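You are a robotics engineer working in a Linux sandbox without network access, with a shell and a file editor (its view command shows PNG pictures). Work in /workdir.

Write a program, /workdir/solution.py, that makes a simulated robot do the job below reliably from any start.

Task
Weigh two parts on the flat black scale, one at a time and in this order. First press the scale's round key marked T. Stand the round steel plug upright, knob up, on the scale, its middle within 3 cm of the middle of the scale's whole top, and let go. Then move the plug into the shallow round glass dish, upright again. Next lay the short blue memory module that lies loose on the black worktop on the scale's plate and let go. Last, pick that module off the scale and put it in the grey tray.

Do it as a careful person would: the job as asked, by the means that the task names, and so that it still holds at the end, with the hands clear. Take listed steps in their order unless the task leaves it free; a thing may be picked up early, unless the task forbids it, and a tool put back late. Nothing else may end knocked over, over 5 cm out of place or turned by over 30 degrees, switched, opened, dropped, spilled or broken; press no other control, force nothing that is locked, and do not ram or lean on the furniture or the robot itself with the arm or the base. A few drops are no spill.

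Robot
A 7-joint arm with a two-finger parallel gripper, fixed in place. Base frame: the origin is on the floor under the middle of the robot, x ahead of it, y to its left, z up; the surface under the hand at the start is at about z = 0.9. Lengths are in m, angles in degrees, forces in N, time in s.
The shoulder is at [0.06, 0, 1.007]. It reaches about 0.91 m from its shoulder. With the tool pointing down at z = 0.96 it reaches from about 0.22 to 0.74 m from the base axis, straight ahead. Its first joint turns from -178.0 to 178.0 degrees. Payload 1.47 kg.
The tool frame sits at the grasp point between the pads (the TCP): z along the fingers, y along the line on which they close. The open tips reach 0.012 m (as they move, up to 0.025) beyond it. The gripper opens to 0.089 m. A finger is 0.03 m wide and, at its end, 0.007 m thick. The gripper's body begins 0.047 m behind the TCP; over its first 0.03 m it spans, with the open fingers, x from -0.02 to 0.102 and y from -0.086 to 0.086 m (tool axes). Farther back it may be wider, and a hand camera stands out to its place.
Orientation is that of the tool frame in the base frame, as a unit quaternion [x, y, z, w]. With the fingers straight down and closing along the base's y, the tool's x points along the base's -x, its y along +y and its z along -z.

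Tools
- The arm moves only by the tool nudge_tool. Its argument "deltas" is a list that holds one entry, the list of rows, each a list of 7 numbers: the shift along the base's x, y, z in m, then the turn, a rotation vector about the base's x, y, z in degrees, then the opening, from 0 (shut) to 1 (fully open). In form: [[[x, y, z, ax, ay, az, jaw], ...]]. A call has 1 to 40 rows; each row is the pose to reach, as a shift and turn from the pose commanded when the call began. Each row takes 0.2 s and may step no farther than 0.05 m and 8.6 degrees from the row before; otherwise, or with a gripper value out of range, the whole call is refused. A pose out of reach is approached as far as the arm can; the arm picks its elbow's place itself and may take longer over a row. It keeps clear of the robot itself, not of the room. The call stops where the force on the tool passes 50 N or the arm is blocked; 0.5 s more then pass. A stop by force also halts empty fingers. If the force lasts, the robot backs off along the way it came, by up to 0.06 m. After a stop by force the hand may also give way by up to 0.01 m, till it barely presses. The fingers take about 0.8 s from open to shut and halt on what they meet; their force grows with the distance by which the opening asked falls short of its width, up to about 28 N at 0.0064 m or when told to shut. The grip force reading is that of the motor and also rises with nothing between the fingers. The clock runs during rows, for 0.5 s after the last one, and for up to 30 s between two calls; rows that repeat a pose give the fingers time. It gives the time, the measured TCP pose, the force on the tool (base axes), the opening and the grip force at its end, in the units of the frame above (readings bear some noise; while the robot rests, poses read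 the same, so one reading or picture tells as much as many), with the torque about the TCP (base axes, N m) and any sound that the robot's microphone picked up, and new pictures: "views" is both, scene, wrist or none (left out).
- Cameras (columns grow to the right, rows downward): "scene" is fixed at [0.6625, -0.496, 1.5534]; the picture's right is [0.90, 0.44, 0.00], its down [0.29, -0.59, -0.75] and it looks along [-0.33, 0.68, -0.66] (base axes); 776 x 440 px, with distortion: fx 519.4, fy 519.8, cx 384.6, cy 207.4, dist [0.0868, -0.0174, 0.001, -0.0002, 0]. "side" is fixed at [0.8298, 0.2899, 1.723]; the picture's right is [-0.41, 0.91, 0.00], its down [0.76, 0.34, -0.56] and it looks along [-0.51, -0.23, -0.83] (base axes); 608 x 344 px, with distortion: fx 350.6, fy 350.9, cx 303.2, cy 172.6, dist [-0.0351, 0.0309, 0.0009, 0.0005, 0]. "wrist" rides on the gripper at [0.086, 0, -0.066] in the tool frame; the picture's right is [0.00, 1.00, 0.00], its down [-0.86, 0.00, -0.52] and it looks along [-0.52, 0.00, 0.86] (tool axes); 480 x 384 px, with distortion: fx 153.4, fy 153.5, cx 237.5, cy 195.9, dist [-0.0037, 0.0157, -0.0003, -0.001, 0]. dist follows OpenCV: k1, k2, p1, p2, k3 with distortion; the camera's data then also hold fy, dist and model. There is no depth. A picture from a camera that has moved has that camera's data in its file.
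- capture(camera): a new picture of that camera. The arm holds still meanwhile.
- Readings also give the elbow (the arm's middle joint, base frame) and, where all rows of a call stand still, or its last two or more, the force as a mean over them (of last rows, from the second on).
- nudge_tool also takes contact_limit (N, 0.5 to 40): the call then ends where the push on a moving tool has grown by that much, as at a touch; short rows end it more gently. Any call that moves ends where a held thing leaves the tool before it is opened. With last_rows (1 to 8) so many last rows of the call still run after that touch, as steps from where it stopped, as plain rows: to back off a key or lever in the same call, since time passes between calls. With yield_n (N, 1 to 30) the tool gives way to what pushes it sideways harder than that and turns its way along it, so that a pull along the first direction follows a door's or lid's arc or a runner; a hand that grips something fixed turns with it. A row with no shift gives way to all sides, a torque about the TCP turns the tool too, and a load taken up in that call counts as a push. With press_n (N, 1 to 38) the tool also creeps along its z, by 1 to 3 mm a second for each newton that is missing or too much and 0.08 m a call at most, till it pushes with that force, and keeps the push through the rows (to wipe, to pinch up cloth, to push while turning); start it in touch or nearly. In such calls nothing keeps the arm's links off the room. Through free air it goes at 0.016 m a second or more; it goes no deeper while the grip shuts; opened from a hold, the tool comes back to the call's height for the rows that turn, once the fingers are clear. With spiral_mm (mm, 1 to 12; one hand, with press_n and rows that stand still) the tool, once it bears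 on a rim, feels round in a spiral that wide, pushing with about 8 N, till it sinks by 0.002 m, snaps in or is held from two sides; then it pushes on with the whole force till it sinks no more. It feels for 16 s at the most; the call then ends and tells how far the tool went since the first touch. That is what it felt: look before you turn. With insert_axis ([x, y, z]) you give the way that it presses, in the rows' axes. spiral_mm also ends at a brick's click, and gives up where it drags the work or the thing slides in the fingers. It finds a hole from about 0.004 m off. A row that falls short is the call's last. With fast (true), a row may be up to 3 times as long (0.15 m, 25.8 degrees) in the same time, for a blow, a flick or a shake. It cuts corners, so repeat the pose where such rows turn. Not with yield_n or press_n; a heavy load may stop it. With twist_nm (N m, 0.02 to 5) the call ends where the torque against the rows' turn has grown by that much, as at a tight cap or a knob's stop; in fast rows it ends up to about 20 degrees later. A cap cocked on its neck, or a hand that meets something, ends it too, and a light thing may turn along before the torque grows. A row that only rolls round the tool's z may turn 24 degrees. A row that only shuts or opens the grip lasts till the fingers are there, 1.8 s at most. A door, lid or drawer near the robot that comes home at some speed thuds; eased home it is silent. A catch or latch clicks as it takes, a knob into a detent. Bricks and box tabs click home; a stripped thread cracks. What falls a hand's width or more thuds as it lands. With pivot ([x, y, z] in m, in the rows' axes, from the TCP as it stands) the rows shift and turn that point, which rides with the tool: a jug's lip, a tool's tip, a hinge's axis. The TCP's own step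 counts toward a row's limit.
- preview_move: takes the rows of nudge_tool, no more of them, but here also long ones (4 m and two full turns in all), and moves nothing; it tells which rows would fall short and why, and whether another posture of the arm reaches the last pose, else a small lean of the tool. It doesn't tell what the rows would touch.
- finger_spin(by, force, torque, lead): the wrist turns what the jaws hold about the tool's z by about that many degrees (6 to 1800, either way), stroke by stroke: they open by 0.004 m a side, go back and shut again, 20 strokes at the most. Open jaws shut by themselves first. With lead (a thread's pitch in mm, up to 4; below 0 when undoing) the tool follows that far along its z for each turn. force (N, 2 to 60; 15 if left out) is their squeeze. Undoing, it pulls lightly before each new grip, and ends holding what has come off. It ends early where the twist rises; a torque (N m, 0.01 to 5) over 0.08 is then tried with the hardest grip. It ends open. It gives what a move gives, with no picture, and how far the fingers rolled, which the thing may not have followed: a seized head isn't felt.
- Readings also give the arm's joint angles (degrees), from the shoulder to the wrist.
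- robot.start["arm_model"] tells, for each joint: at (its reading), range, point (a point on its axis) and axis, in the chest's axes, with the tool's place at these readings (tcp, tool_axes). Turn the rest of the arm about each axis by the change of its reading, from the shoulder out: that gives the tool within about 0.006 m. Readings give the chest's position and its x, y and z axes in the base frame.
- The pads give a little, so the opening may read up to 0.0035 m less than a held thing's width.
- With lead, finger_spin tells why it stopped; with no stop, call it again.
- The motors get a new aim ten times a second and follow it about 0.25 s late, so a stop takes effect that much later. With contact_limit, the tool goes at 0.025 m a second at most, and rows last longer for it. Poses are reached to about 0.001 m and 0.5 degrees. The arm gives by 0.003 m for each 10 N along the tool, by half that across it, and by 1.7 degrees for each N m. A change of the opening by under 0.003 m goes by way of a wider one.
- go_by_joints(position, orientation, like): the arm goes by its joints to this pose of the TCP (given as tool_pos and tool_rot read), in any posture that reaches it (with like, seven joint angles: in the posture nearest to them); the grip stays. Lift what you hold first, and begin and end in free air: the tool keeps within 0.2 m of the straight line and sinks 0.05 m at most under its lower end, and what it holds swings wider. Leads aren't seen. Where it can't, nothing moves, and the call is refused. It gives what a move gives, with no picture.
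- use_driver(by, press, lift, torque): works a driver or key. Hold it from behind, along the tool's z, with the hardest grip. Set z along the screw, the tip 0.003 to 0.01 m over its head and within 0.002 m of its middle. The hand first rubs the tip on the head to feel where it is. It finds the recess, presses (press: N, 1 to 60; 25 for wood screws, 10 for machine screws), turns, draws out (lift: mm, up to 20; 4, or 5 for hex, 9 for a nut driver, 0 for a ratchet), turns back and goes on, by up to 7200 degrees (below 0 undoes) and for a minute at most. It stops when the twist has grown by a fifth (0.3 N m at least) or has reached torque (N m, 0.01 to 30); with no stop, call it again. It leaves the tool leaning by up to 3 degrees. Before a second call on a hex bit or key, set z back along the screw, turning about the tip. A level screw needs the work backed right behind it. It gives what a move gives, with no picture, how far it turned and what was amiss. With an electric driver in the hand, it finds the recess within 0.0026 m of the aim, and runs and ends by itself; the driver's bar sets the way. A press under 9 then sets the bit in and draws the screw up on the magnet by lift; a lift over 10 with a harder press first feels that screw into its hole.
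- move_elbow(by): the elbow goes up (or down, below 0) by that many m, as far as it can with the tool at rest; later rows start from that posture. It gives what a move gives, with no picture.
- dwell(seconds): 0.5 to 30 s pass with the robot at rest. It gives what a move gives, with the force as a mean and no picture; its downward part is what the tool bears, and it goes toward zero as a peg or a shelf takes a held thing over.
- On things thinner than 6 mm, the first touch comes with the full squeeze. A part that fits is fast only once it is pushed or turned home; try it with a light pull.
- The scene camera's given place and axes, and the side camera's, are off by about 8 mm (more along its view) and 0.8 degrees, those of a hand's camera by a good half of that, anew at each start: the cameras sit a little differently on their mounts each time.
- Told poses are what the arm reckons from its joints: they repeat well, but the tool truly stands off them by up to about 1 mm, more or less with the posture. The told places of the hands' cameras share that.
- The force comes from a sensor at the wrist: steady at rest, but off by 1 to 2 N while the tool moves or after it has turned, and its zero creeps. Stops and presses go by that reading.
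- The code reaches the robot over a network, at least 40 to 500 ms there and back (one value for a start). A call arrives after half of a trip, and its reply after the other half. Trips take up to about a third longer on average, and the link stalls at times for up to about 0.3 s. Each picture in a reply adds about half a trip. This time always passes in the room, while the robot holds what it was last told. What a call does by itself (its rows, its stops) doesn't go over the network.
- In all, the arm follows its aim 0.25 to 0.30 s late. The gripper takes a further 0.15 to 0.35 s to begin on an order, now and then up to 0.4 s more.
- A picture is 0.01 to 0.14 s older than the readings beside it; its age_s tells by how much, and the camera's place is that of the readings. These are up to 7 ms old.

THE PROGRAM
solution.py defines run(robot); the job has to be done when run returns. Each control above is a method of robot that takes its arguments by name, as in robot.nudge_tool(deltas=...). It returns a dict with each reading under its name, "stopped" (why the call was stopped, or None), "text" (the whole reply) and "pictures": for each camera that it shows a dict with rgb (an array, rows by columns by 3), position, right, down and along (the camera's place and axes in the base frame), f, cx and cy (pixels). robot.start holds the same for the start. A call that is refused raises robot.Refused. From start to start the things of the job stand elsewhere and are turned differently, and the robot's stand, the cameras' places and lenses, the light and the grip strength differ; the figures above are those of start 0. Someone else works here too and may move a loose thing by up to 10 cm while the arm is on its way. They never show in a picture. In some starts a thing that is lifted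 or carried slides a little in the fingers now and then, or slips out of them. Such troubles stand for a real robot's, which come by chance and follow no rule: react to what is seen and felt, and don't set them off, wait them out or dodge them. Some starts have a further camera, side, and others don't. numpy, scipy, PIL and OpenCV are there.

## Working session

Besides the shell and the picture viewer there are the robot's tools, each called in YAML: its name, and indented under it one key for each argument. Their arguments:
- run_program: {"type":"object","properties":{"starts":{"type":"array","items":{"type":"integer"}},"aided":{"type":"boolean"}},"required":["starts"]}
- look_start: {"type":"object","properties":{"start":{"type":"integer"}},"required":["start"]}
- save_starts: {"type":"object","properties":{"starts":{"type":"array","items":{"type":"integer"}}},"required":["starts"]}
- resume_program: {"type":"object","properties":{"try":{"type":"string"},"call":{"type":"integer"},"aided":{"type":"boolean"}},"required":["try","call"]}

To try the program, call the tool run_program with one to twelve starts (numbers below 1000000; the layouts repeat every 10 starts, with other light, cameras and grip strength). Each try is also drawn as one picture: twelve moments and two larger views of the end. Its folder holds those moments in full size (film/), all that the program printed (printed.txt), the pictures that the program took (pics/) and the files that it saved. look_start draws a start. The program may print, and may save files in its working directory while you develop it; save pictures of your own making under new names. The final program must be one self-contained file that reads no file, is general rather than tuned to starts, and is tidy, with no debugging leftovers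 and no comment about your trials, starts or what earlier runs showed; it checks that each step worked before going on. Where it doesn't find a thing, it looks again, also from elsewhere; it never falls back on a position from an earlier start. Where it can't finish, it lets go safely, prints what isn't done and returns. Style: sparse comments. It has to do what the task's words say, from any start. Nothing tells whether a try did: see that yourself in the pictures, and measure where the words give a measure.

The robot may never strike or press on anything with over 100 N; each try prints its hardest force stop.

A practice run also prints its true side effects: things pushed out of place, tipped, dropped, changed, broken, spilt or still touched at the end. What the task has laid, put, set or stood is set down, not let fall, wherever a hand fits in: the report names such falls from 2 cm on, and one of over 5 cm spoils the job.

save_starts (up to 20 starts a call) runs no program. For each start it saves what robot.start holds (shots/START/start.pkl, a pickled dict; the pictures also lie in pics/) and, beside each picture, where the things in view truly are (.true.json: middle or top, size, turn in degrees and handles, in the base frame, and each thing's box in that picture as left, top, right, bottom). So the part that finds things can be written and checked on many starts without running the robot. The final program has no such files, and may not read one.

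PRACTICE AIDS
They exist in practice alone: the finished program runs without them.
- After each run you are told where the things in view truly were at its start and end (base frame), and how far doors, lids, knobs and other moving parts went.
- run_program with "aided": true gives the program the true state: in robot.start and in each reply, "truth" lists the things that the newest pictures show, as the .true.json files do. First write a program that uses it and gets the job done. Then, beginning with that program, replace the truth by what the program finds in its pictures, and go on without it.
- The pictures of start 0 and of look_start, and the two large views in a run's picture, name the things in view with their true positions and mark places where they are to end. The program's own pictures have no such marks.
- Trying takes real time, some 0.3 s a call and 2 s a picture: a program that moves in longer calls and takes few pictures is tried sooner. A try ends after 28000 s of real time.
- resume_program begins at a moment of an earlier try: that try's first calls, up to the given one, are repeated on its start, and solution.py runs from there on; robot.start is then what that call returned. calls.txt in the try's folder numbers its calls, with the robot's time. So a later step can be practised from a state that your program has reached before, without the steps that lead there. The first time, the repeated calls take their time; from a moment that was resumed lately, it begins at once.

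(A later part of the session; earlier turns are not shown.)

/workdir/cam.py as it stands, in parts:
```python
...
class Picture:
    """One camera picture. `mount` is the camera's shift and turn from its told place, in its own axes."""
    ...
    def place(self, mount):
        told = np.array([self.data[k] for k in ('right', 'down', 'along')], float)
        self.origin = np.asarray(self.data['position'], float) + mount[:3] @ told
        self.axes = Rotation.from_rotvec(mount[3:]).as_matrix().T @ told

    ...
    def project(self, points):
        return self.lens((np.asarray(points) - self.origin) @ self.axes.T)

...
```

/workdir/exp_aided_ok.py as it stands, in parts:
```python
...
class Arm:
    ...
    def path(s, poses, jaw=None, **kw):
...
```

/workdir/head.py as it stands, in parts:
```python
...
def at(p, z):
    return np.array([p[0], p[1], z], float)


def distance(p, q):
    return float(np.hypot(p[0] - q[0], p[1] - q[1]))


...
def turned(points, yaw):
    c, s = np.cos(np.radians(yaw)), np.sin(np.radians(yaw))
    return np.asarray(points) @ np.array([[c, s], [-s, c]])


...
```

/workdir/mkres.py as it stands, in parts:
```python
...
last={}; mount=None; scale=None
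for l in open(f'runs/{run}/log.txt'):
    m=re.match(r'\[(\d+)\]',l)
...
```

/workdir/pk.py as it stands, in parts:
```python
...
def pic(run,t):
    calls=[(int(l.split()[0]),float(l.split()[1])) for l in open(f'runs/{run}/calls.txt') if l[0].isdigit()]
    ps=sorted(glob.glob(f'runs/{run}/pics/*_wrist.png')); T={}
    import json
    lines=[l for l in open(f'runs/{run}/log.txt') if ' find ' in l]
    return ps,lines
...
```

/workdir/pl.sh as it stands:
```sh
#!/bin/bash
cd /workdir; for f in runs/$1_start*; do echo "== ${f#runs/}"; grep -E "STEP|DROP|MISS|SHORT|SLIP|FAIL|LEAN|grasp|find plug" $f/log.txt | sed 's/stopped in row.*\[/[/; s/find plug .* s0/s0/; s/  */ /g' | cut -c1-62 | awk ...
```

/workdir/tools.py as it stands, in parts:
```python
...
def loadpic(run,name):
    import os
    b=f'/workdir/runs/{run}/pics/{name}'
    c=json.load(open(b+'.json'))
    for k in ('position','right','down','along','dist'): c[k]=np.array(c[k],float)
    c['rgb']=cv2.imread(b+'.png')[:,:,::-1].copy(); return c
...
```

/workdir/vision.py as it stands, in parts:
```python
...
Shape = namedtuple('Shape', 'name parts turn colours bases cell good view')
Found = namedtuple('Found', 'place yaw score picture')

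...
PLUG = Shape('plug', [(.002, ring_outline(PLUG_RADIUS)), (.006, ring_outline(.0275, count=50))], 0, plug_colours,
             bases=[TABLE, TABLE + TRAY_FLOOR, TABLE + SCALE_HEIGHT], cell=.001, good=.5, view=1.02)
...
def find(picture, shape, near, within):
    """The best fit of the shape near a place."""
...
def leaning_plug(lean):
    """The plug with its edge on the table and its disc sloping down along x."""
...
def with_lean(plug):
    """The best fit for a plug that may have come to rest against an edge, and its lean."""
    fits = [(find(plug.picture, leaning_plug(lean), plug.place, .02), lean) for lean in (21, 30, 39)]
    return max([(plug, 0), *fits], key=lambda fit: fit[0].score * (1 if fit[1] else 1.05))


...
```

run_program:
  starts: [0,1,2,4,5,6,7,9]
  aided: true

```text
start 0: the program ran to its end; ended at 346 s after 160 calls; force stops 0; side effects: none; picture: runs/030_start0/film.png
truly, at the start (base frame, m): bench scale tare button middle [0.579, -0.135, 0.919], slid to -0.0 (shut 0.0, open 0.002); plug middle [0.38, 0.026, 0.913], turned -108.0 degrees; bench scale pan top [0.614, -0.023, 0.918], turned -45.0 degrees; glass dish middle [0.362, 0.291, 0.907], turned 13.0 degrees; laptop memory module middle [0.596, 0.233, 0.905], turned 117.0 degrees; laptop tray middle [0.476, 0.162, 0.916], turned 146.0 degrees; white vent plug middle [0.46, 0.53, 1.014], turned -45.0 degrees; white vent plug middle [0.502, 0.5, 1.034], turned -45.0 degrees; blue ported cap middle [0.513, 0.501, 0.976], turned -45.0 degrees; blue ported cap middle [0.469, 0.54, 0.966], turned -45.0 degrees; memory module middle [0.422, 0.48, 0.933], turned -71.0 degrees; bluish PTFE tubing middle [0.523, 0.547, 1.047]; memory module middle [0.394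, 0.495, 0.919], turned -71.0 degrees; memory module middle [0.407, 0.491, 0.919], turned -71.0 degrees; memory module middle [0.432, 0.485, 0.92], turned -71.0 degrees; slotted board rack middle [0.418, 0.493, 0.915], turned -71.0 degrees
truly, at the end (base frame, m): bench scale tare button middle [0.579, -0.135, 0.919], slid to -0.0 (shut 0.0, open 0.002); plug middle [0.358, 0.298, 0.917], turned -152.0 degrees; bench scale pan top [0.614, -0.023, 0.918], turned -45.0 degrees; glass dish middle [0.358, 0.298, 0.907], turned 15.0 degrees; laptop memory module middle [0.596, 0.233, 0.905], turned 117.0 degrees; laptop tray middle [0.476, 0.162, 0.916], turned 146.0 degrees; memory module middle [0.422, 0.48, 0.933], turned -71.0 degrees; memory module middle [0.394, 0.495, 0.919], turned -71.0 degrees; memory module middle [0.407, 0.491, 0.919], turned -71.0 degrees; memory module middle [0.432, 0.485, 0.92], turned -71.0 degrees; flow cell middle [0.527, 0.418, 0.943], turned -67.0 degrees; slotted board rack middle [0.418, 0.493, 0.915], turned -71.0 degrees; memory module middle [0.435, 0.51, 0.919], turned -71.0 degrees; white vent plug middle [0.46, 0.53, 1.014], turned -45.0 degrees; white vent plug middle [0.502, 0.5, 1.034], turned -45.0 degrees; blue ported cap middle [0.513, 0.501, 0.976], turned -45.0 degrees
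truly, parts that move: bench scale tare button slides from 0 (shut) to 2 (open) mm: -0 at the start, -0 to -0 on the way, -0 at the end; white tube clamp turns from 0 (shut) to 60 (open) degrees: -0 at the start, -0 to -0 on the way, -0 at the end; pump power switch turns from -14 (shut) to 14 (open) degrees: 14 at the start, 14 to 14 on the way, 14 at the end

start 1: the program ran to its end; ended at 288 s after 115 calls; force stops 0; side effects: bench sink drain1 plug tipped; picture: runs/030_start1/film.png
truly, at the start (base frame, m): bench scale tare button middle [0.614, -0.029, 0.919], slid to -0.0 (shut 0.0, open 0.002); plug middle [0.37, 0.174, 0.913], turned 146.0 degrees; bench scale pan top [0.649, 0.084, 0.918], turned -45.0 degrees; glass dish middle [0.209, 0.327, 0.907], turned 162.0 degrees; laptop memory module middle [0.631, 0.339, 0.905], turned 117.0 degrees; laptop tray middle [0.45, 0.293, 0.916], turned 147.0 degrees; laptop memory module middle [0.49, 0.289, 0.905], turned 154.0 degrees; thick silicone tubing middle [0.638, 0.531, 1.087]; memory module middle [0.63, 0.362, 0.902], turned -54.0 degrees; thin PTFE tubing middle [0.717, 0.479, 1.154]; thin PTFE tubing middle [0.607, 0.499, 0.972]; bench scale middle [0.636, 0.071, 0.909], turned -45.0 degrees; memory module middle [0.634, 0.403, 0.901], turned -54.0 degrees; flow cell middle [0.563, 0.524, 0.943], turned -66.0 degrees; white vent plug middle [0.537, 0.606, 1.034], turned -45.0 degrees; thick silicone tubing middle [0.675, 0.529, 1.056]
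truly, at the end (base frame, m): bench scale tare button middle [0.614, -0.029, 0.919], slid to -0.0 (shut 0.0, open 0.002); plug middle [0.487, 0.177, 0.933], turned 139.0 degrees; bench scale pan top [0.649, 0.084, 0.918], turned -45.0 degrees; glass dish middle [0.209, 0.327, 0.907], turned 162.0 degrees; laptop memory module middle [0.631, 0.339, 0.905], turned 117.0 degrees; laptop tray middle [0.45, 0.294, 0.916], turned 148.0 degrees; laptop memory module middle [0.49, 0.29, 0.905], turned 154.0 degrees; bench scale middle [0.636, 0.071, 0.909], turned -45.0 degrees; memory module middle [0.63, 0.362, 0.902], turned -54.0 degrees; memory module middle [0.634, 0.403, 0.901], turned -54.0 degrees; thick silicone tubing middle [0.723, 0.414, 0.969]; thin PTFE tubing middle [0.607, 0.499, 0.972]; flow cell middle [0.563, 0.524, 0.943], turned -66.0 degrees; white tube clamp middle [0.755, 0.445, 0.988], turned to -0.0 degrees (shut 0.0, open 60.0); thick silicone tubing middle [0.796, 0.401, 1.023]; thick silicone tubing middle [0.638, 0.531, 1.087]
truly, parts that move: bench scale tare button slides from 0 (shut) to 2 (open) mm: -0 at the start, -0 to -0 on the way, -0 at the end; white tube clamp turns from 0 (shut) to 60 (open) degrees: -0 at the start, -0 to -0 on the way, -0 at the end; pump power switch turns from -14 (shut) to 14 (open) degrees: 14 at the start, 14 to 14 on the way, 14 at the end; pump speed dial turns from 0 (shut) to 270 (open) degrees: 129.6 at the start, 129.6 to 129.6 on the way, 129.6 at the end; tube clamp catch slides from 0 (shut) to 5 (open) mm: -0 at the start, -0 to -0 on the way, -0 at the end; reverse key slides from 0 (shut) to 2 (open) mm: -0 at the start, -0 to -0 on the way, -0 at the end
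store_plug the plug was not found

start 2: the program ran to its end; ended at 204 s after 86 calls; force stops 0; side effects: none; picture: runs/030_start2/film.png
truly, at the start (base frame, m): bench scale tare button middle [0.615, -0.099, 0.919], slid to -0.0 (shut 0.0, open 0.002); plug middle [0.403, 0.038, 0.913], turned -64.0 degrees; bench scale pan top [0.649, 0.013, 0.918], turned -45.0 degrees; glass dish middle [0.352, 0.126, 0.907], turned 137.0 degrees; laptop memory module middle [0.631, 0.268, 0.905], turned 117.0 degrees; laptop tray middle [0.425, 0.241, 0.916], turned -45.0 degrees; laptop memory module middle [0.386, 0.253, 0.905], turned -38.0 degrees; bench scale middle [0.636, 0.0, 0.909], turned -45.0 degrees; memory module middle [0.63, 0.291, 0.902], turned -54.0 degrees; memory module middle [0.634, 0.332, 0.901], turned -54.0 degrees; thick silicone tubing middle [0.638, 0.461, 1.087]
truly, at the end (base frame, m): bench scale tare button middle [0.615, -0.099, 0.919], slid to -0.0 (shut 0.0, open 0.002); plug middle [0.339, 0.139, 0.917], turned 28.0 degrees; bench scale pan top [0.649, 0.013, 0.918], turned -45.0 degrees; glass dish middle [0.339, 0.139, 0.907], turned 135.0 degrees; laptop memory module middle [0.631, 0.268, 0.905], turned 117.0 degrees; laptop tray middle [0.425, 0.241, 0.916], turned -45.0 degrees; laptop memory module middle [0.386, 0.253, 0.905], turned -38.0 degrees; memory module middle [0.63, 0.291, 0.902], turned -54.0 degrees; bench scale middle [0.636, 0.0, 0.909], turned -45.0 degrees; memory module middle [0.634, 0.332, 0.901], turned -54.0 degrees; flow cell middle [0.563, 0.453, 0.943], turned -66.0 degrees; memory module middle [0.458, 0.515, 0.933], turned -71.0 degrees; thin PTFE tubing middle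 [0.607, 0.428, 0.972]; memory module middle [0.442, 0.527, 0.919], turned -71.0 degrees; memory module middle [0.429, 0.531, 0.919], turned -71.0 degrees; memory module middle [0.467, 0.521, 0.92], turned -71.0 degrees
truly, parts that move: bench scale tare button slides from 0 (shut) to 2 (open) mm: -0 at the start, -0 to -0 on the way, -0 at the end; white tube clamp turns from 0 (shut) to 60 (open) degrees: -0 at the start, -0 to -0 on the way, -0 at the end

start 4: the program ran to its end; ended at 342 s after 156 calls; force stops 0; side effects: none; picture: runs/030_start4/film.png
truly, at the start (base frame, m): bench scale tare button middle [0.615, -0.17, 0.919], slid to -0.0 (shut 0.0, open 0.002); plug middle [0.418, -0.019, 0.913], turned 57.0 degrees; bench scale pan top [0.649, -0.058, 0.918], turned -45.0 degrees; glass dish middle [0.268, 0.231, 0.907], turned -164.0 degrees; laptop memory module middle [0.631, 0.198, 0.905], turned 117.0 degrees; laptop tray middle [0.496, 0.127, 0.916], turned -26.0 degrees; laptop memory module middle [0.455, 0.126, 0.905], turned -19.0 degrees; memory module middle [0.63, 0.221, 0.902], turned -54.0 degrees; luer collar middle [0.647, 0.372, 1.136], turned -46.0 degrees; memory module middle [0.634, 0.262, 0.901], turned -54.0 degrees; flow cell middle [0.563, 0.383, 0.943], turned -66.0 degrees; bench scale middle [0.636, -0.07, 0.909], turned -45.0 degrees; thick silicone tubing middle [0.638, 0.39, 1.087]; memory module middle [0.458, 0.445, 0.933], turned -71.0 degrees; white vent plug middle [0.537, 0.464, 1.034], turned -45.0 degrees; thin PTFE tubing middle [0.717, 0.337, 1.154]
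truly, at the end (base frame, m): bench scale tare button middle [0.615, -0.17, 0.919], slid to -0.0 (shut 0.0, open 0.002); plug middle [0.263, 0.238, 0.917], turned -6.0 degrees; bench scale pan top [0.649, -0.058, 0.918], turned -45.0 degrees; glass dish middle [0.263, 0.238, 0.907], turned -164.0 degrees; laptop memory module middle [0.631, 0.198, 0.905], turned 117.0 degrees; laptop tray middle [0.496, 0.127, 0.916], turned -26.0 degrees; laptop memory module middle [0.455, 0.126, 0.905], turned -19.0 degrees; memory module middle [0.429, 0.46, 0.919], turned -71.0 degrees; memory module middle [0.458, 0.445, 0.933], turned -71.0 degrees; memory module middle [0.442, 0.456, 0.919], turned -71.0 degrees; slotted board rack middle [0.453, 0.458, 0.915], turned -71.0 degrees; memory module middle [0.468, 0.45, 0.92], turned -71.0 degrees; memory module middle [0.471, 0.475, 0.919], turned -71.0 degrees; flow cell middle [0.563, 0.383, 0.943], turned -66.0 degrees; white vent plug middle [0.495, 0.495, 1.014], turned -45.0 degrees; blue ported cap middle [0.504, 0.505, 0.966], turned -45.0 degrees
truly, parts that move: bench scale tare button slides from 0 (shut) to 2 (open) mm: -0 at the start, -0 to -0 on the way, -0 at the end; white tube clamp turns from 0 (shut) to 60 (open) degrees: -0 at the start, -0 to -0 on the way, -0 at the end; pump power switch turns from -14 (shut) to 14 (open) degrees: 14 at the start, 14 to 14 on the way, 14 at the end

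start 5: the program ran to its end; ended at 348 s after 164 calls; force stops 0; side effects: none; picture: runs/030_start5/film.png
truly, at the start (base frame, m): bench scale tare button middle [0.579, -0.135, 0.919], slid to -0.0 (shut 0.0, open 0.002); plug middle [0.344, 0.025, 0.913], turned -91.0 degrees; bench scale pan top [0.614, -0.022, 0.918], turned -45.0 degrees; glass dish middle [0.237, 0.269, 0.907], turned 66.0 degrees; laptop memory module middle [0.596, 0.233, 0.905], turned 117.0 degrees; laptop tray middle [0.466, 0.142, 0.916], turned 107.0 degrees; bench scale middle [0.601, -0.035, 0.909], turned -45.0 degrees; laptop memory module middle [0.494, 0.114, 0.905], turned 114.0 degrees; pump plug middle [0.802, -0.155, 1.07], turned -45.0 degrees
truly, at the end (base frame, m): bench scale tare button middle [0.579, -0.135, 0.919], slid to -0.0 (shut 0.0, open 0.002); plug middle [0.23, 0.274, 0.917], turned -31.0 degrees; bench scale pan top [0.614, -0.022, 0.918], turned -45.0 degrees; glass dish middle [0.23, 0.274, 0.907], turned 62.0 degrees; laptop memory module middle [0.596, 0.233, 0.905], turned 117.0 degrees; laptop tray middle [0.466, 0.142, 0.916], turned 107.0 degrees; memory module middle [0.394, 0.495, 0.919], turned -71.0 degrees; memory module middle [0.422, 0.48, 0.933], turned -71.0 degrees; memory module middle [0.407, 0.491, 0.919], turned -71.0 degrees; slotted board rack middle [0.418, 0.494, 0.915], turned -71.0 degrees; memory module middle [0.432, 0.485, 0.92], turned -71.0 degrees; memory module middle [0.435, 0.51, 0.919], turned -71.0 degrees; flow cell middle [0.527, 0.418, 0.943], turned -66.0 degrees; white vent plug middle [0.459, 0.53, 1.014], turned -45.0 degrees; laptop memory module middle [0.494, 0.114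, 0.905], turned 114.0 degrees; white vent plug middle [0.502, 0.5, 1.034], turned -45.0 degrees
truly, parts that move: bench scale tare button slides from 0 (shut) to 2 (open) mm: -0 at the start, -0 to -0 on the way, -0 at the end; white tube clamp turns from 0 (shut) to 60 (open) degrees: -0 at the start, -0 to -0 on the way, -0 at the end; pump power switch turns from -14 (shut) to 14 (open) degrees: 14 at the start, 14 to 14 on the way, 14 at the end

start 6: the program ran to its end; ended at 313 s after 137 calls; force stops 0; side effects: none; picture: runs/030_start6/film.png
truly, at the start (base frame, m): bench scale tare button middle [0.65, -0.064, 0.919], slid to -0.0 (shut 0.0, open 0.002); plug middle [0.429, 0.079, 0.913], turned 143.0 degrees; bench scale pan top [0.684, 0.048, 0.918], turned -45.0 degrees; glass dish middle [0.291, 0.235, 0.907], turned -8.0 degrees; laptop memory module middle [0.667, 0.303, 0.905], turned 117.0 degrees; laptop tray middle [0.516, 0.219, 0.916], turned -45.0 degrees; laptop memory module middle [0.478, 0.231, 0.905], turned -38.0 degrees; white vent plug middle [0.573, 0.57, 1.034], turned -45.0 degrees; memory module middle [0.493, 0.551, 0.933], turned -71.0 degrees; white vent plug middle [0.53, 0.601, 1.014], turned -45.0 degrees; bluish PTFE tubing middle [0.533, 0.625, 1.057]; memory module middle [0.465, 0.566, 0.919], turned -71.0 degrees; memory module middle [0.478, 0.562, 0.919], turned -71.0 degrees; thick silicone tubing middle [0.673, 0.496, 1.087]; blue ported cap middle [0.583, 0.571, 0.976], turned -45.0 degrees; flow cell middle [0.598, 0.489, 0.943], turned -67.0 degrees
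truly, at the end (base frame, m): bench scale tare button middle [0.65, -0.064, 0.919], slid to -0.0 (shut 0.0, open 0.002); plug middle [0.284, 0.242, 0.917], turned -172.0 degrees; bench scale pan top [0.684, 0.048, 0.918], turned -45.0 degrees; glass dish middle [0.284, 0.241, 0.907], turned -8.0 degrees; laptop memory module middle [0.667, 0.303, 0.905], turned 117.0 degrees; laptop tray middle [0.516, 0.219, 0.916], turned -45.0 degrees; laptop memory module middle [0.478, 0.231, 0.905], turned -38.0 degrees; memory module middle [0.465, 0.566, 0.919], turned -71.0 degrees; memory module middle [0.493, 0.551, 0.933], turned -71.0 degrees; memory module middle [0.478, 0.562, 0.919], turned -71.0 degrees; memory module middle [0.503, 0.556, 0.92], turned -71.0 degrees; slotted board rack middle [0.489, 0.564, 0.915], turned -71.0 degrees; flow cell middle [0.598, 0.489, 0.943], turned -67.0 degrees; memory module middle [0.506, 0.581, 0.919], turned -71.0 degrees; memory module middle [0.665, 0.326, 0.902], turned -54.0 degrees; white vent plug middle [0.53, 0.601, 1.014], turned -45.0 degrees
truly, parts that move: bench scale tare button slides from 0 (shut) to 2 (open) mm: -0 at the start, -0 to -0 on the way, -0 at the end; white tube clamp turns from 0 (shut) to 60 (open) degrees: -0 at the start, -0 to -0 on the way, -0 at the end; pump power switch turns from -14 (shut) to 14 (open) degrees: 14 at the start, 14 to 14 on the way, 14 at the end

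start 7: the program ran to its end; ended at 268 s after 116 calls; force stops 0; side effects: none; picture: runs/030_start7/film.png
truly, at the start (base frame, m): bench scale tare button middle [0.614, -0.029, 0.919], slid to -0.0 (shut 0.0, open 0.002); plug middle [0.27, 0.231, 0.913], turned 132.0 degrees; bench scale pan top [0.649, 0.084, 0.918], turned -45.0 degrees; glass dish middle [0.389, 0.401, 0.907], turned 145.0 degrees; laptop memory module middle [0.631, 0.339, 0.905], turned 117.0 degrees; laptop tray middle [0.481, 0.255, 0.916], turned -45.0 degrees; laptop memory module middle [0.442, 0.267, 0.905], turned -38.0 degrees; memory module middle [0.458, 0.586, 0.933], turned -71.0 degrees; memory module middle [0.429, 0.601, 0.919], turned -71.0 degrees; memory module middle [0.442, 0.597, 0.919], turned -71.0 degrees; memory module middle [0.467, 0.591, 0.92], turned -71.0 degrees; flow cell middle [0.563, 0.524, 0.943], turned -66.0 degrees; slotted board rack middle [0.453, 0.6, 0.915], turned -71.0 degrees; white vent plug middle [0.537, 0.606, 1.034], turned -45.0 degrees; white vent plug middle [0.495, 0.636, 1.014], turned -45.0 degrees; bluish PTFE tubing middle [0.497, 0.66, 1.057]
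truly, at the end (base frame, m): bench scale tare button middle [0.614, -0.029, 0.919], slid to -0.0 (shut 0.0, open 0.002); plug middle [0.386, 0.407, 0.917], turned 136.0 degrees; bench scale pan top [0.649, 0.084, 0.918], turned -45.0 degrees; glass dish middle [0.386, 0.407, 0.907], turned 147.0 degrees; laptop memory module middle [0.631, 0.339, 0.905], turned 117.0 degrees; laptop tray middle [0.481, 0.255, 0.916], turned -45.0 degrees; memory module middle [0.458, 0.586, 0.933], turned -71.0 degrees; memory module middle [0.429, 0.601, 0.919], turned -71.0 degrees; memory module middle [0.442, 0.597, 0.919], turned -71.0 degrees; laptop memory module middle [0.442, 0.267, 0.905], turned -38.0 degrees; memory module middle [0.467, 0.591, 0.92], turned -71.0 degrees; slotted board rack middle [0.453, 0.6, 0.915], turned -71.0 degrees; flow cell middle [0.563, 0.524, 0.943], turned -66.0 degrees; memory module middle [0.47, 0.616, 0.919], turned -71.0 degrees; white vent plug middle [0.537, 0.606, 1.034], turned -45.0 degrees; blue ported cap middle [0.548, 0.607, 0.976], turned -45.0 degrees
truly, parts that move: bench scale tare button slides from 0 (shut) to 2 (open) mm: -0 at the start, -0 to -0 on the way, -0 at the end; white tube clamp turns from 0 (shut) to 60 (open) degrees: -0 at the start, -0 to -0 on the way, -0 at the end; pump rotor turns from 0 (shut) to 360 (open) degrees: -0 at the start, -0 to -0 on the way, -0 at the end; left reagent cupboard door turns from 0 (shut) to 108 (open) degrees: 0 at the start, 0 to 0 on the way, 0 at the end

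start 9: the program ran to its end; ended at 397 s after 166 calls; force stops 0; side effects: none; picture: runs/030_start9/film.png
truly, at the start (base frame, m): bench scale tare button middle [0.579, -0.135, 0.919], slid to -0.0 (shut 0.0, open 0.002); plug middle [0.338, 0.03, 0.913], turned 30.0 degrees; bench scale pan top [0.614, -0.022, 0.918], turned -45.0 degrees; glass dish middle [0.137, 0.232, 0.907], turned 40.0 degrees; laptop memory module middle [0.596, 0.233, 0.905], turned 117.0 degrees; laptop tray middle [0.445, 0.149, 0.916], turned -45.0 degrees; laptop memory module middle [0.407, 0.161, 0.905], turned -38.0 degrees; bench scale middle [0.601, -0.035, 0.909], turned -45.0 degrees; memory module middle [0.594, 0.256, 0.902], turned -54.0 degrees; pump plug middle [0.802, -0.155, 1.07], turned -45.0 degrees
truly, at the end (base frame, m): bench scale tare button middle [0.579, -0.135, 0.919], slid to -0.0 (shut 0.0, open 0.002); plug middle [0.124, 0.245, 0.917], turned 70.0 degrees; bench scale pan top [0.614, -0.022, 0.918], turned -45.0 degrees; glass dish middle [0.124, 0.245, 0.907], turned 37.0 degrees; laptop memory module middle [0.596, 0.233, 0.905], turned 117.0 degrees; laptop tray middle [0.445, 0.149, 0.916], turned -45.0 degrees; laptop memory module middle [0.407, 0.161, 0.905], turned -38.0 degrees; memory module middle [0.394, 0.495, 0.919], turned -71.0 degrees; memory module middle [0.407, 0.491, 0.919], turned -71.0 degrees; memory module middle [0.422, 0.48, 0.933], turned -71.0 degrees; slotted board rack middle [0.418, 0.494, 0.915], turned -71.0 degrees; memory module middle [0.432, 0.485, 0.92], turned -71.0 degrees; memory module middle [0.435, 0.51, 0.919], turned -71.0 degrees
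truly, parts that move: bench scale tare button slides from 0 (shut) to 2 (open) mm: -0 at the start, -0 to -0 on the way, -0 at the end; white tube clamp turns from 0 (shut) to 60 (open) degrees: -0 at the start, -0 to -0 on the way, -0 at the end; pump rotor turns from 0 (shut) to 360 (open) degrees: -0 at the start, -0 to -0 on the way, -0 at the end; left reagent cupboard door turns from 0 (shut) to 108 (open) degrees: 0 at the start, 0 to 0 on the way, 0 at the end
```

```bash
cd /workdir; ./pl.sh 030 | cut -c1-900; sed -n '/STEP store_plug/,$p' runs/030_start1/log.txt | cut -c1-130 | head -24; cat t_lean.py | head -40
```

```text
== 030_start0
STEP weigh_plug; s0.74 d1 err 1.6 z0.913 t0; grasp 0.0208; DROP [ 0.469 0.013 0.975 75.977 0. -4.022]; s0.78 d0 err 1.2 z0.913 t0; grasp 0.0208; s0.74 d0 err 1.2 z0.931 t0; STEP store_plug; s0.75 d0 err 1.7 z0.931 t0; grasp 0.0208; DROP [ 0.51 0.005 0.975 83.271 0. 3.273]; s0.47 d9 err 3.7 z0.924 t21; LEAN 21 134 0.67 [0.505 0.013 0.9 ]; grasp 0.02; s0.75 d0 err 1.4 z0.931 t0; grasp 0.0195; DROP [ 0.501 0.016 0.974 102.928 0. -0.156]; s0.45 d5 err 5.2 z0.924 t20; LEAN 21 138 0.67 [0.503 0.014 0.9 ]; grasp 0.02; s0.77 d1 err 2.0 z0.931 t0; grasp 0.02; s0.64 d1 err 1.3 z0.917 t0
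== 030_start1
STEP weigh_plug; s0.74 d0 err 1.0 z0.913 t0; grasp 0.0198; DROP [ 0.441 0.139 0.974 110.093 0. 1.623]; s0.77 d1 err 0.9 z0.913 t0; grasp 0.0205; s0.77 d1 err 0.8 z0.931 t0; STEP store_plug; s0.80 d0 err 0.7 z0.931 t0; grasp 0.0205; DROP [ 0.48 0.173 0.974 100.506 0. 2.018]; s0.30 d7 err 10.8 z0.933 t48; FAIL store_plug the plug was not found; 
== 030_start2
STEP weigh_plug; s0.78 d1 err 1.4 z0.913 t0; grasp 0.0205; DROP [ 0.489 0.018 0.975 113.162 0. 6.831]; s0.71 d1 err 1.8 z0.913 t0; grasp 0.0201; s0.81 d1 err 1.0 z0.931 t0; STEP store_plug; s0.81 d0 err 1.7 z0.931 t0; grasp 0.0201; s0.70 d2 err 1.3 z0.917 t0
== 030_start4
STEP weigh_plug; s0.72 d1 err 2.0 z0.913 t0; grasp 0.0208; DROP [ 0.524 -0.053 0.974 69.437 0. 5.071]; s0.43 d7 err 5.7 z0.925 t22; LEAN 21 138 0.68 [ 0.518 -0.047 0.9 ]; grasp 0.02; s0.71 d8 err 0.5 z0.931 t0; STEP store_plug; s0.69 d1 err 1.5 z0.931 t0; grasp 0.02; DROP [ 0.503 -0.022 0.975 91.867 0. 2.119]; s0.70 d1 err 1.7 z0.913 t0; grasp 0.0208; s0.71 d1 err 1.2 z0.931 t0; grasp 0.0208; DROP [ 0.552 -0.028 0.974 88.288 0. -3.52 ]; s0.56 d12 err 4.2 z0.924 t21; LEAN 21 138 0.74 [ 0.542 -0.02 0.9 ]; grasp 0.0203; s0.70 d1 err 1.3 z0.931 t0; grasp 0.02; s0.59 d1 err 1.4 z0.917 t0
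== 030_start5
STEP weigh_plug; s0.78 d3 err 1.0 z0.913 t0; grasp 0.0204; DROP [ 0.44 -0.022 0.975 70.885 0. -5.314]; s0.74 d1 err 1.0 z0.913 t0; grasp 0.0207; s0.78 d1 err 1.1 z0.931 t0; STEP store_plug; s0.79 d0 err 1.5 z0.931 t0; grasp 0.0207; DROP [ 0.405 -0.014 0.975 99.86 0. -2.714]; s0.74 d1 err 1.0 z0.913 t0; grasp 0.0207; s0.78 d0 err 0.7 z0.931 t0; grasp 0.0207; DROP [ 0.409 -0.008 0.975 86.778 0. 3.853]; s0.73 d1 err 1.2 z0.913 t0; grasp 0.0207; s0.78 d0 err 0.9 z0.931 t0; grasp 0.0207; s0.75 d1 err 1.1 z0.917 t0
== 030_start6
STEP weigh_plug; s0.81 d1 err 1.8 z0.913 t0; grasp 0.0208; DROP [ 0.493 0.05 0.974 83.433 0. -3.642]; s0.82 d0 err 1.6 z0.913 t0; grasp 0.0204; s0.83 d1 err 1.4 z0.931 t0; STEP store_plug; s0.80 d0 err 1.4 z0.931 t0; grasp 0.0204; DROP [ 0.497 0.064 0.975 79.352 0. 3.477]; s0.82 d1 err 2.2 z0.913 t0; grasp 0.0204; DROP [ 0.617 0.053 0.975 106.809 0. -1.27 ]; s0.82 d0 err 1.6 z0.931 t0; grasp 0.0208; s0.82 d0 err 0.9 z0.931 t0; grasp 0.0208; s0.73 d1 err 1.8 z0.917 t0
== 030_start7
STEP weigh_plug; s0.56 d1 err 1.1 z0.913 t0; grasp 0.02; DROP [ 0.338 0.178 0.975 121.51 0. -1.413]; s0.62 d1 err 1.5 z0.913 t0; grasp 0.02; s0.71 d3 err 1.1 z0.931 t0; STEP store_plug; s0.72 d1 err 1.6 z0.931 t0; grasp 0.02; DROP [ 0.518 0.068 0.975 98.441 0. -1.655]; s0.67 d1 err 1.3 z0.931 t0; grasp 0.0203; DROP [ 0.594 0.076 0.974 85.993 0. 3.102]; s0.71 d1 err 1.8 z0.931 t0; grasp 0.0197; s0.63 d2 err 1.0 z0.917 t0
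== 030_start9
STEP weigh_plug; s0.81 d0 err 1.1 z0.913 t0; grasp 0.0208; DROP [ 0.409 -0.01 0.974 70.856 0. 6.66 ]; s0.78 d1 err 1.2 z0.913 t0; grasp 0.02; s0.83 d1 err 1.4 z0.931 t0; STEP store_plug; s0.84 d0 err 1.4 z0.931 t0; grasp 0.02; DROP [ 0.355 0.082 0.974 111.47 0. -0.43 ]; s0.81 d0 err 1.5 z0.913 t0; grasp 0.0204; s0.83 d1 err 1.7 z0.931 t0; grasp 0.02; DROP [ 0.524 -0.009 0.975 91.692 0. -2.635]; s0.80 d0 err 1.6 z0.931 t0; grasp 0.0204; s0.84 d1 err 1.6 z0.931 t0; grasp 0.0204; s0.69 d2 err 0.8 z0.917 t0
[132] STEP store_plug
[132]   search dish [[0.212, 0.324]]
[139]   find dish [0.209 0.327 0.9  ] y0 s0.62 d4 err 0.0
[143]   find plug [0.637 0.069 0.918] y0 s0.78 d1 err 0.7 z0.931 t0
[147]   find plug [0.637 0.069 0.918] y0 s0.80 d0 err 0.7 z0.931 t0
[156]     stop stopped in row 20: the force [0.6368, 0.0692, 0.9481, 86.9214, 0.1663, -0.1576] tips [0.9233 0.9232]
[159]     grasp 0.0205
[162]   WAY [[0.508, 0.121], [0.272, 0.278]]
[168] DROP [  0.48    0.173   0.974 100.506   0.      2.018]
[175]   find scale [0.576 0.01  0.9  ] y44 s0.71 d0 err 0.7
[179]   find tray [0.453 0.295 0.9  ] y147 s0.60 d6 err 3.2
[181]   find plug [0.495 0.19  0.9  ] y0 s0.27 d24 err 15.8 z0.933 t48
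[184]   find plug [0.498 0.19  0.918] y0 s0.37 d25 err 16.8 z0.933 t48
[200]   search plug [[0.494, 0.184]]
[208]   find plug [0.492 0.188 0.9  ] y0 s0.25 d5 err 12.7 z0.933 t48
[211]   find plug [0.492 0.188 0.918] y0 s0.30 d4 err 11.9 z0.933 t48
[214]   find plug [0.495 0.19  0.9  ] y0 s0.25 d24 err 15.8 z0.933 t48
[217]   find plug [0.498 0.19  0.918] y0 s0.34 d25 err 17.2 z0.933 t48
[219]   find plug [0.493 0.186 0.918] y0 s0.30 d6 err 11.1 z0.933 t48
[234]   search plug []
[240]   find plug [0.495 0.19  0.9  ] y0 s0.27 d23 err 14.7 z0.933 t48
[243]   find plug [0.498 0.19  0.918] y0 s0.37 d25 err 16.8 z0.933 t48
[245]   find plug [0.493 0.188 0.918] y0 s0.30 d5 err 12.2 z0.933 t48
[259]   search plug [[0.662, 0.164], [0.642, 0.354]]
import re,glob,time,os,sys
from tools import loadpic
from multiprocessing import Pool
exec(''.join(open(f).read() for f in ('head.py','arm.py','cam.py','vision.py')))
def one(run):
    L=open(f'{run}/log.txt').read().splitlines()
    if not any('mount' in l for l in L): return run,[]
    l=[l for l in L if 'mount' in l][0]; mount=np.array(eval(l[l.index('[',2):l.rindex(']')+1]))
    places={tuple(np.round([float(x) for x in m[1].split()],2)) for l in L if (m:=re.search(r'find plug \[(.*?)\].* s0\.[5-9]',l)) and not re.search(r't[1-9]\d',l)}
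    out=[]
    for p in sorted(glob.glob(f'{run}/pics/*_wrist.png')):
        d=loadpic(run[5:],os.path.basename(p)[:-4])
        if abs(d['position'][2]-1.086)>.004: continue
        for q in places:
            if distance(d['position'],q)<.07:
                f=find(Picture(d,mount,.03),PLUG,np.array(q),.02)
                if f.score>.45:
                    r=max(find(f.picture,leaning_plug(k),f.place,.02).score for k in (21,30,39))/f.score
                    out.append(f'{f.place[2]:.3f}:{r:.2f}')
                break
    return run[5:],out
with Pool(4) as P:
    for r in P.map(one,sorted(glob.glob('runs/021_*')+glob.glob('runs/010_*')+glob.glob('runs/026_start[0127]'))): print(r[0],*r[1])
```

View /workdir/runs/030_start1/film.png

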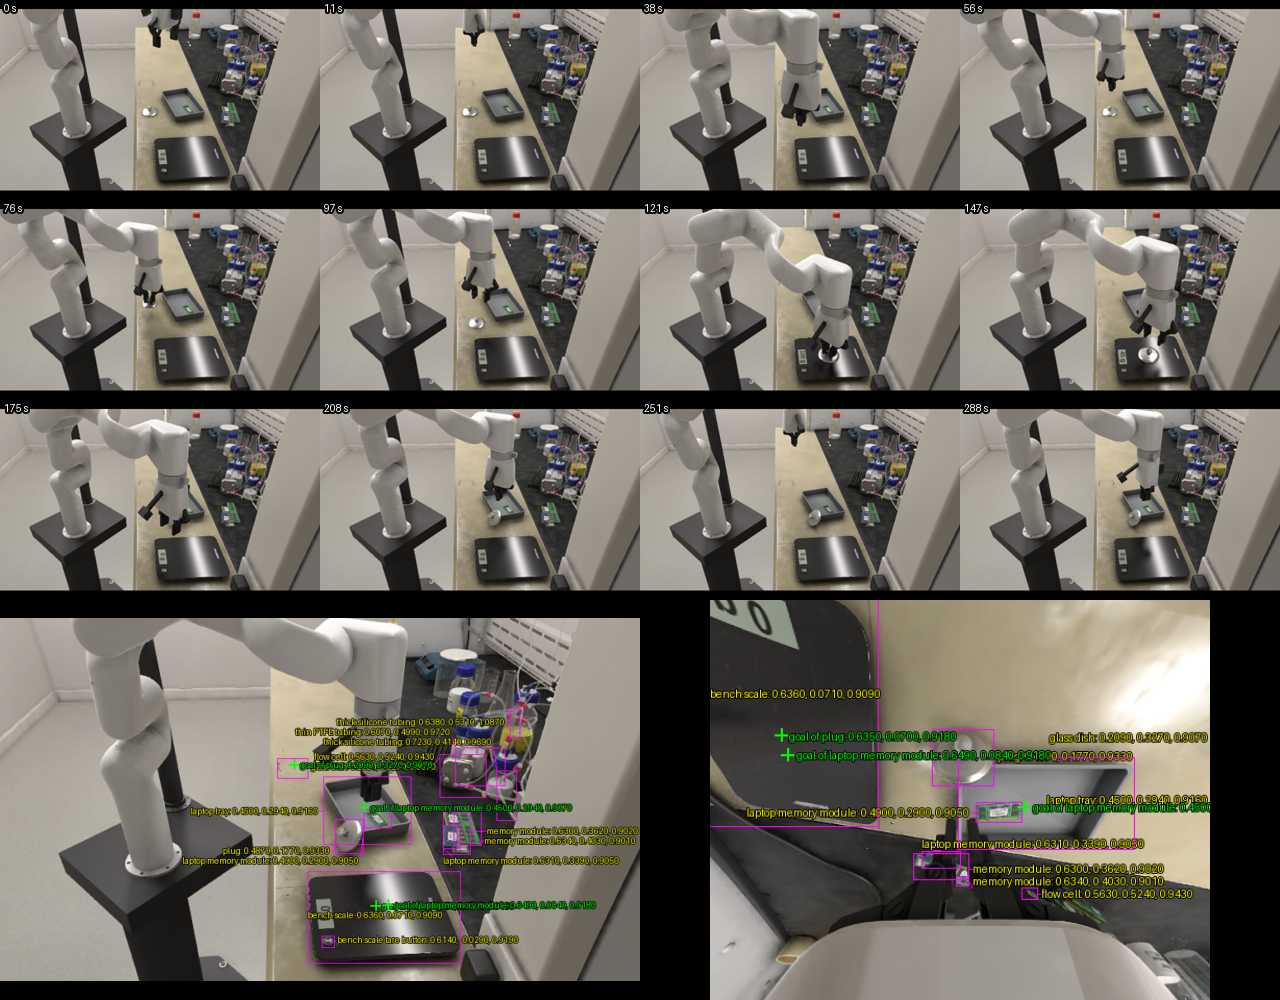

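```bash
cd /workdir && cp job.py old/job_ctx5a.py && cp vision.py old/vision_ctx5a.py && python - <<'E'
def sub(s,a,b,n=1):
    assert s.count(a)==n,(a,s.count(a)); return s.replace(a,b)
s=open('vision.py').read()
s=sub(s,"Found = namedtuple('Found', 'place yaw score picture')","Found = namedtuple('Found', 'place yaw score picture lean', defaults=[0])")
s=sub(s,'''    """The best fit for a plug that may have come to rest against an edge, and its lean."""
    fits = [(find(plug.picture, leaning_plug(lean), plug.place, .02), lean) for lean in (21, 30, 39)]
    return max([(plug, 0), *fits], key=lambda fit: fit[0].score * (1 if fit[1] else 1.05))
''','''    """The best fit for a plug that may have come to rest against an edge."""
    fits = [find(plug.picture, leaning_plug(lean), plug.place, .025)._replace(lean=lean) for lean in (21, 30, 39, 48)]
    return max([plug, *fits], key=lambda fit: fit.score * (1 if fit.lean else 1.05))
''')
open('vision.py','w').write(s)
E
cat > t_lean2.py <<'E'
import re,glob,time,os,sys
from tools import loadpic
from multiprocessing import Pool
exec(''.join(open(f).read() for f in ('head.py','arm.py','cam.py','vision.py')))
def one(a):
    run,q,tmin=a
    L=open(f'runs/{run}/log.txt').read().splitlines()
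    l=[l for l in L if 'mount' in l][0]; mount=np.array(eval(l[l.index('[',2):l.rindex(']')+1]))
    out=[]
    for p in sorted(glob.glob(f'runs/{run}/pics/*_wrist.png')):
        d=loadpic(run,os.path.basename(p)[:-4])
        if int(os.path.basename(p)[:3])<tmin or abs(d['position'][2]-1.086)>.004 or distance(d['position'],q)>.08: continue
        f=find(Picture(d,mount,.03),PLUG,np.array(q),.04); t=time.process_time(); g=with_lean(f)
        out.append(f'{f.score:.2f}->{g.score:.2f} L{g.lean} y{g.yaw:.0f} {g.place[:2].round(3)} {time.process_time()-t:.1f}s')
        if len(out)>5: break
    return a,out
with Pool(4) as P:
    for a,r in P.map(one,[('030_start1',(.487,.177,.9),70),('029_start1',(.323,.285,.9),70),('029_start4',(.536,.021,.9),50),
        ('029_start1',(.209,.327,.9),0),('029_start1',(.642,.358,.9),0),('029_start1',(.662,.164,.9),100),('029_start4',(.462,.176,.9),50)]): print(a,*r,sep='\n   ')
E
python t_lean2.py
```

```text
('030_start1', (0.487, 0.177, 0.9), 70)
   0.26->0.33 L48 y240 [0.492 0.184] 1.4s
   0.36->0.36 L0 y0 [0.498 0.19 ] 1.4s
   0.25->0.32 L48 y241 [0.492 0.184] 1.4s
   0.30->0.30 L0 y0 [0.492 0.188] 1.4s
   0.25->0.31 L48 y240 [0.492 0.184] 1.4s
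   0.33->0.33 L0 y0 [0.498 0.19 ] 1.3s
('029_start1', (0.323, 0.285, 0.9), 70)
   0.22->0.39 L30 y11 [0.334 0.296] 1.4s
('029_start4', (0.536, 0.021, 0.9), 50)
   0.28->0.28 L0 y0 [0.542 0.039] 1.5s
   0.35->0.35 L0 y0 [0.542 0.032] 1.4s
   0.30->0.30 L0 y0 [0.547 0.037] 1.4s
   0.33->0.33 L0 y0 [0.548 0.036] 1.4s
   0.30->0.30 L0 y0 [0.542 0.039] 1.3s
   0.34->0.34 L0 y0 [0.548 0.036] 1.3s
('029_start1', (0.209, 0.327, 0.9), 0)
   0.12->0.13 L21 y59 [0.214 0.337] 1.4s
('029_start1', (0.642, 0.358, 0.9), 0)
   0.16->0.23 L48 y233 [0.612 0.318] 1.4s
('029_start1', (0.662, 0.164, 0.9), 100)
   0.21->0.27 L39 y141 [0.643 0.168] 1.4s
   0.18->0.25 L30 y47 [0.658 0.172] 1.4s
('029_start4', (0.462, 0.176, 0.9), 50)
   0.21->0.24 L30 y247 [0.46  0.165] 1.4s
   0.18->0.21 L21 y20 [0.459 0.174] 1.4s
```

```bash
cd /workdir && cat > t_lean3.py <<'E'
import re,glob,time,os,sys
from tools import loadpic
exec(''.join(open(f).read() for f in ('head.py','arm.py','cam.py','vision.py')))
tiles=[]
for run,q,tmin in [('030_start1',(.487,.177,.9),70),('029_start1',(.323,.285,.9),70),('029_start4',(.536,.021,.9),50)]:
    L=open(f'runs/{run}/log.txt').read().splitlines()
    l=[l for l in L if 'mount' in l][0]; mount=np.array(eval(l[l.index('[',2):l.rindex(']')+1])); n=0
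    for p in sorted(glob.glob(f'runs/{run}/pics/*_wrist.png')):
        d=loadpic(run,os.path.basename(p)[:-4])
        if int(os.path.basename(p)[:3])<tmin or abs(d['position'][2]-1.086)>.004 or distance(d['position'],q)>.12: continue
        P=Picture(d,mount,.0)
        res=[]
        for col in (plug_colours,lambda *a:1):
            g=find(P,leaning_plug(48)._replace(colours=col),np.array(q),.03); res.append(g)
        im=cv2.resize(np.ascontiguousarray(d['rgb'][...,::-1]),None,fx=4,fy=4,interpolation=cv2.INTER_CUBIC)
        for z,o in leaning_plug(48).parts:
            for u in P.project(np.c_[turned(o[:,:2],g.yaw),np.full(len(o),z)]+g.place): cv2.circle(im,tuple(np.int32(u*4+1.5)),1,(0,0,255))
        c=np.int32(P.project(at(q,.93))*4); im=cv2.copyMakeBorder(im,200,200,200,200,0)[c[1]:c[1]+400,c[0]:c[0]+400].copy()
        cv2.putText(im,f'{res[0].score:.2f} {res[1].score:.2f} y{g.yaw:.0f}',(5,20),0,.7,(0,255,255),2); tiles.append(im); n+=1
        if n==2: break
cv2.imwrite('v/lean.png',np.vstack([np.hstack(tiles[0::2]),np.hstack(tiles[1::2])]))
E
python t_lean3.py
```

```text
(no output)
```

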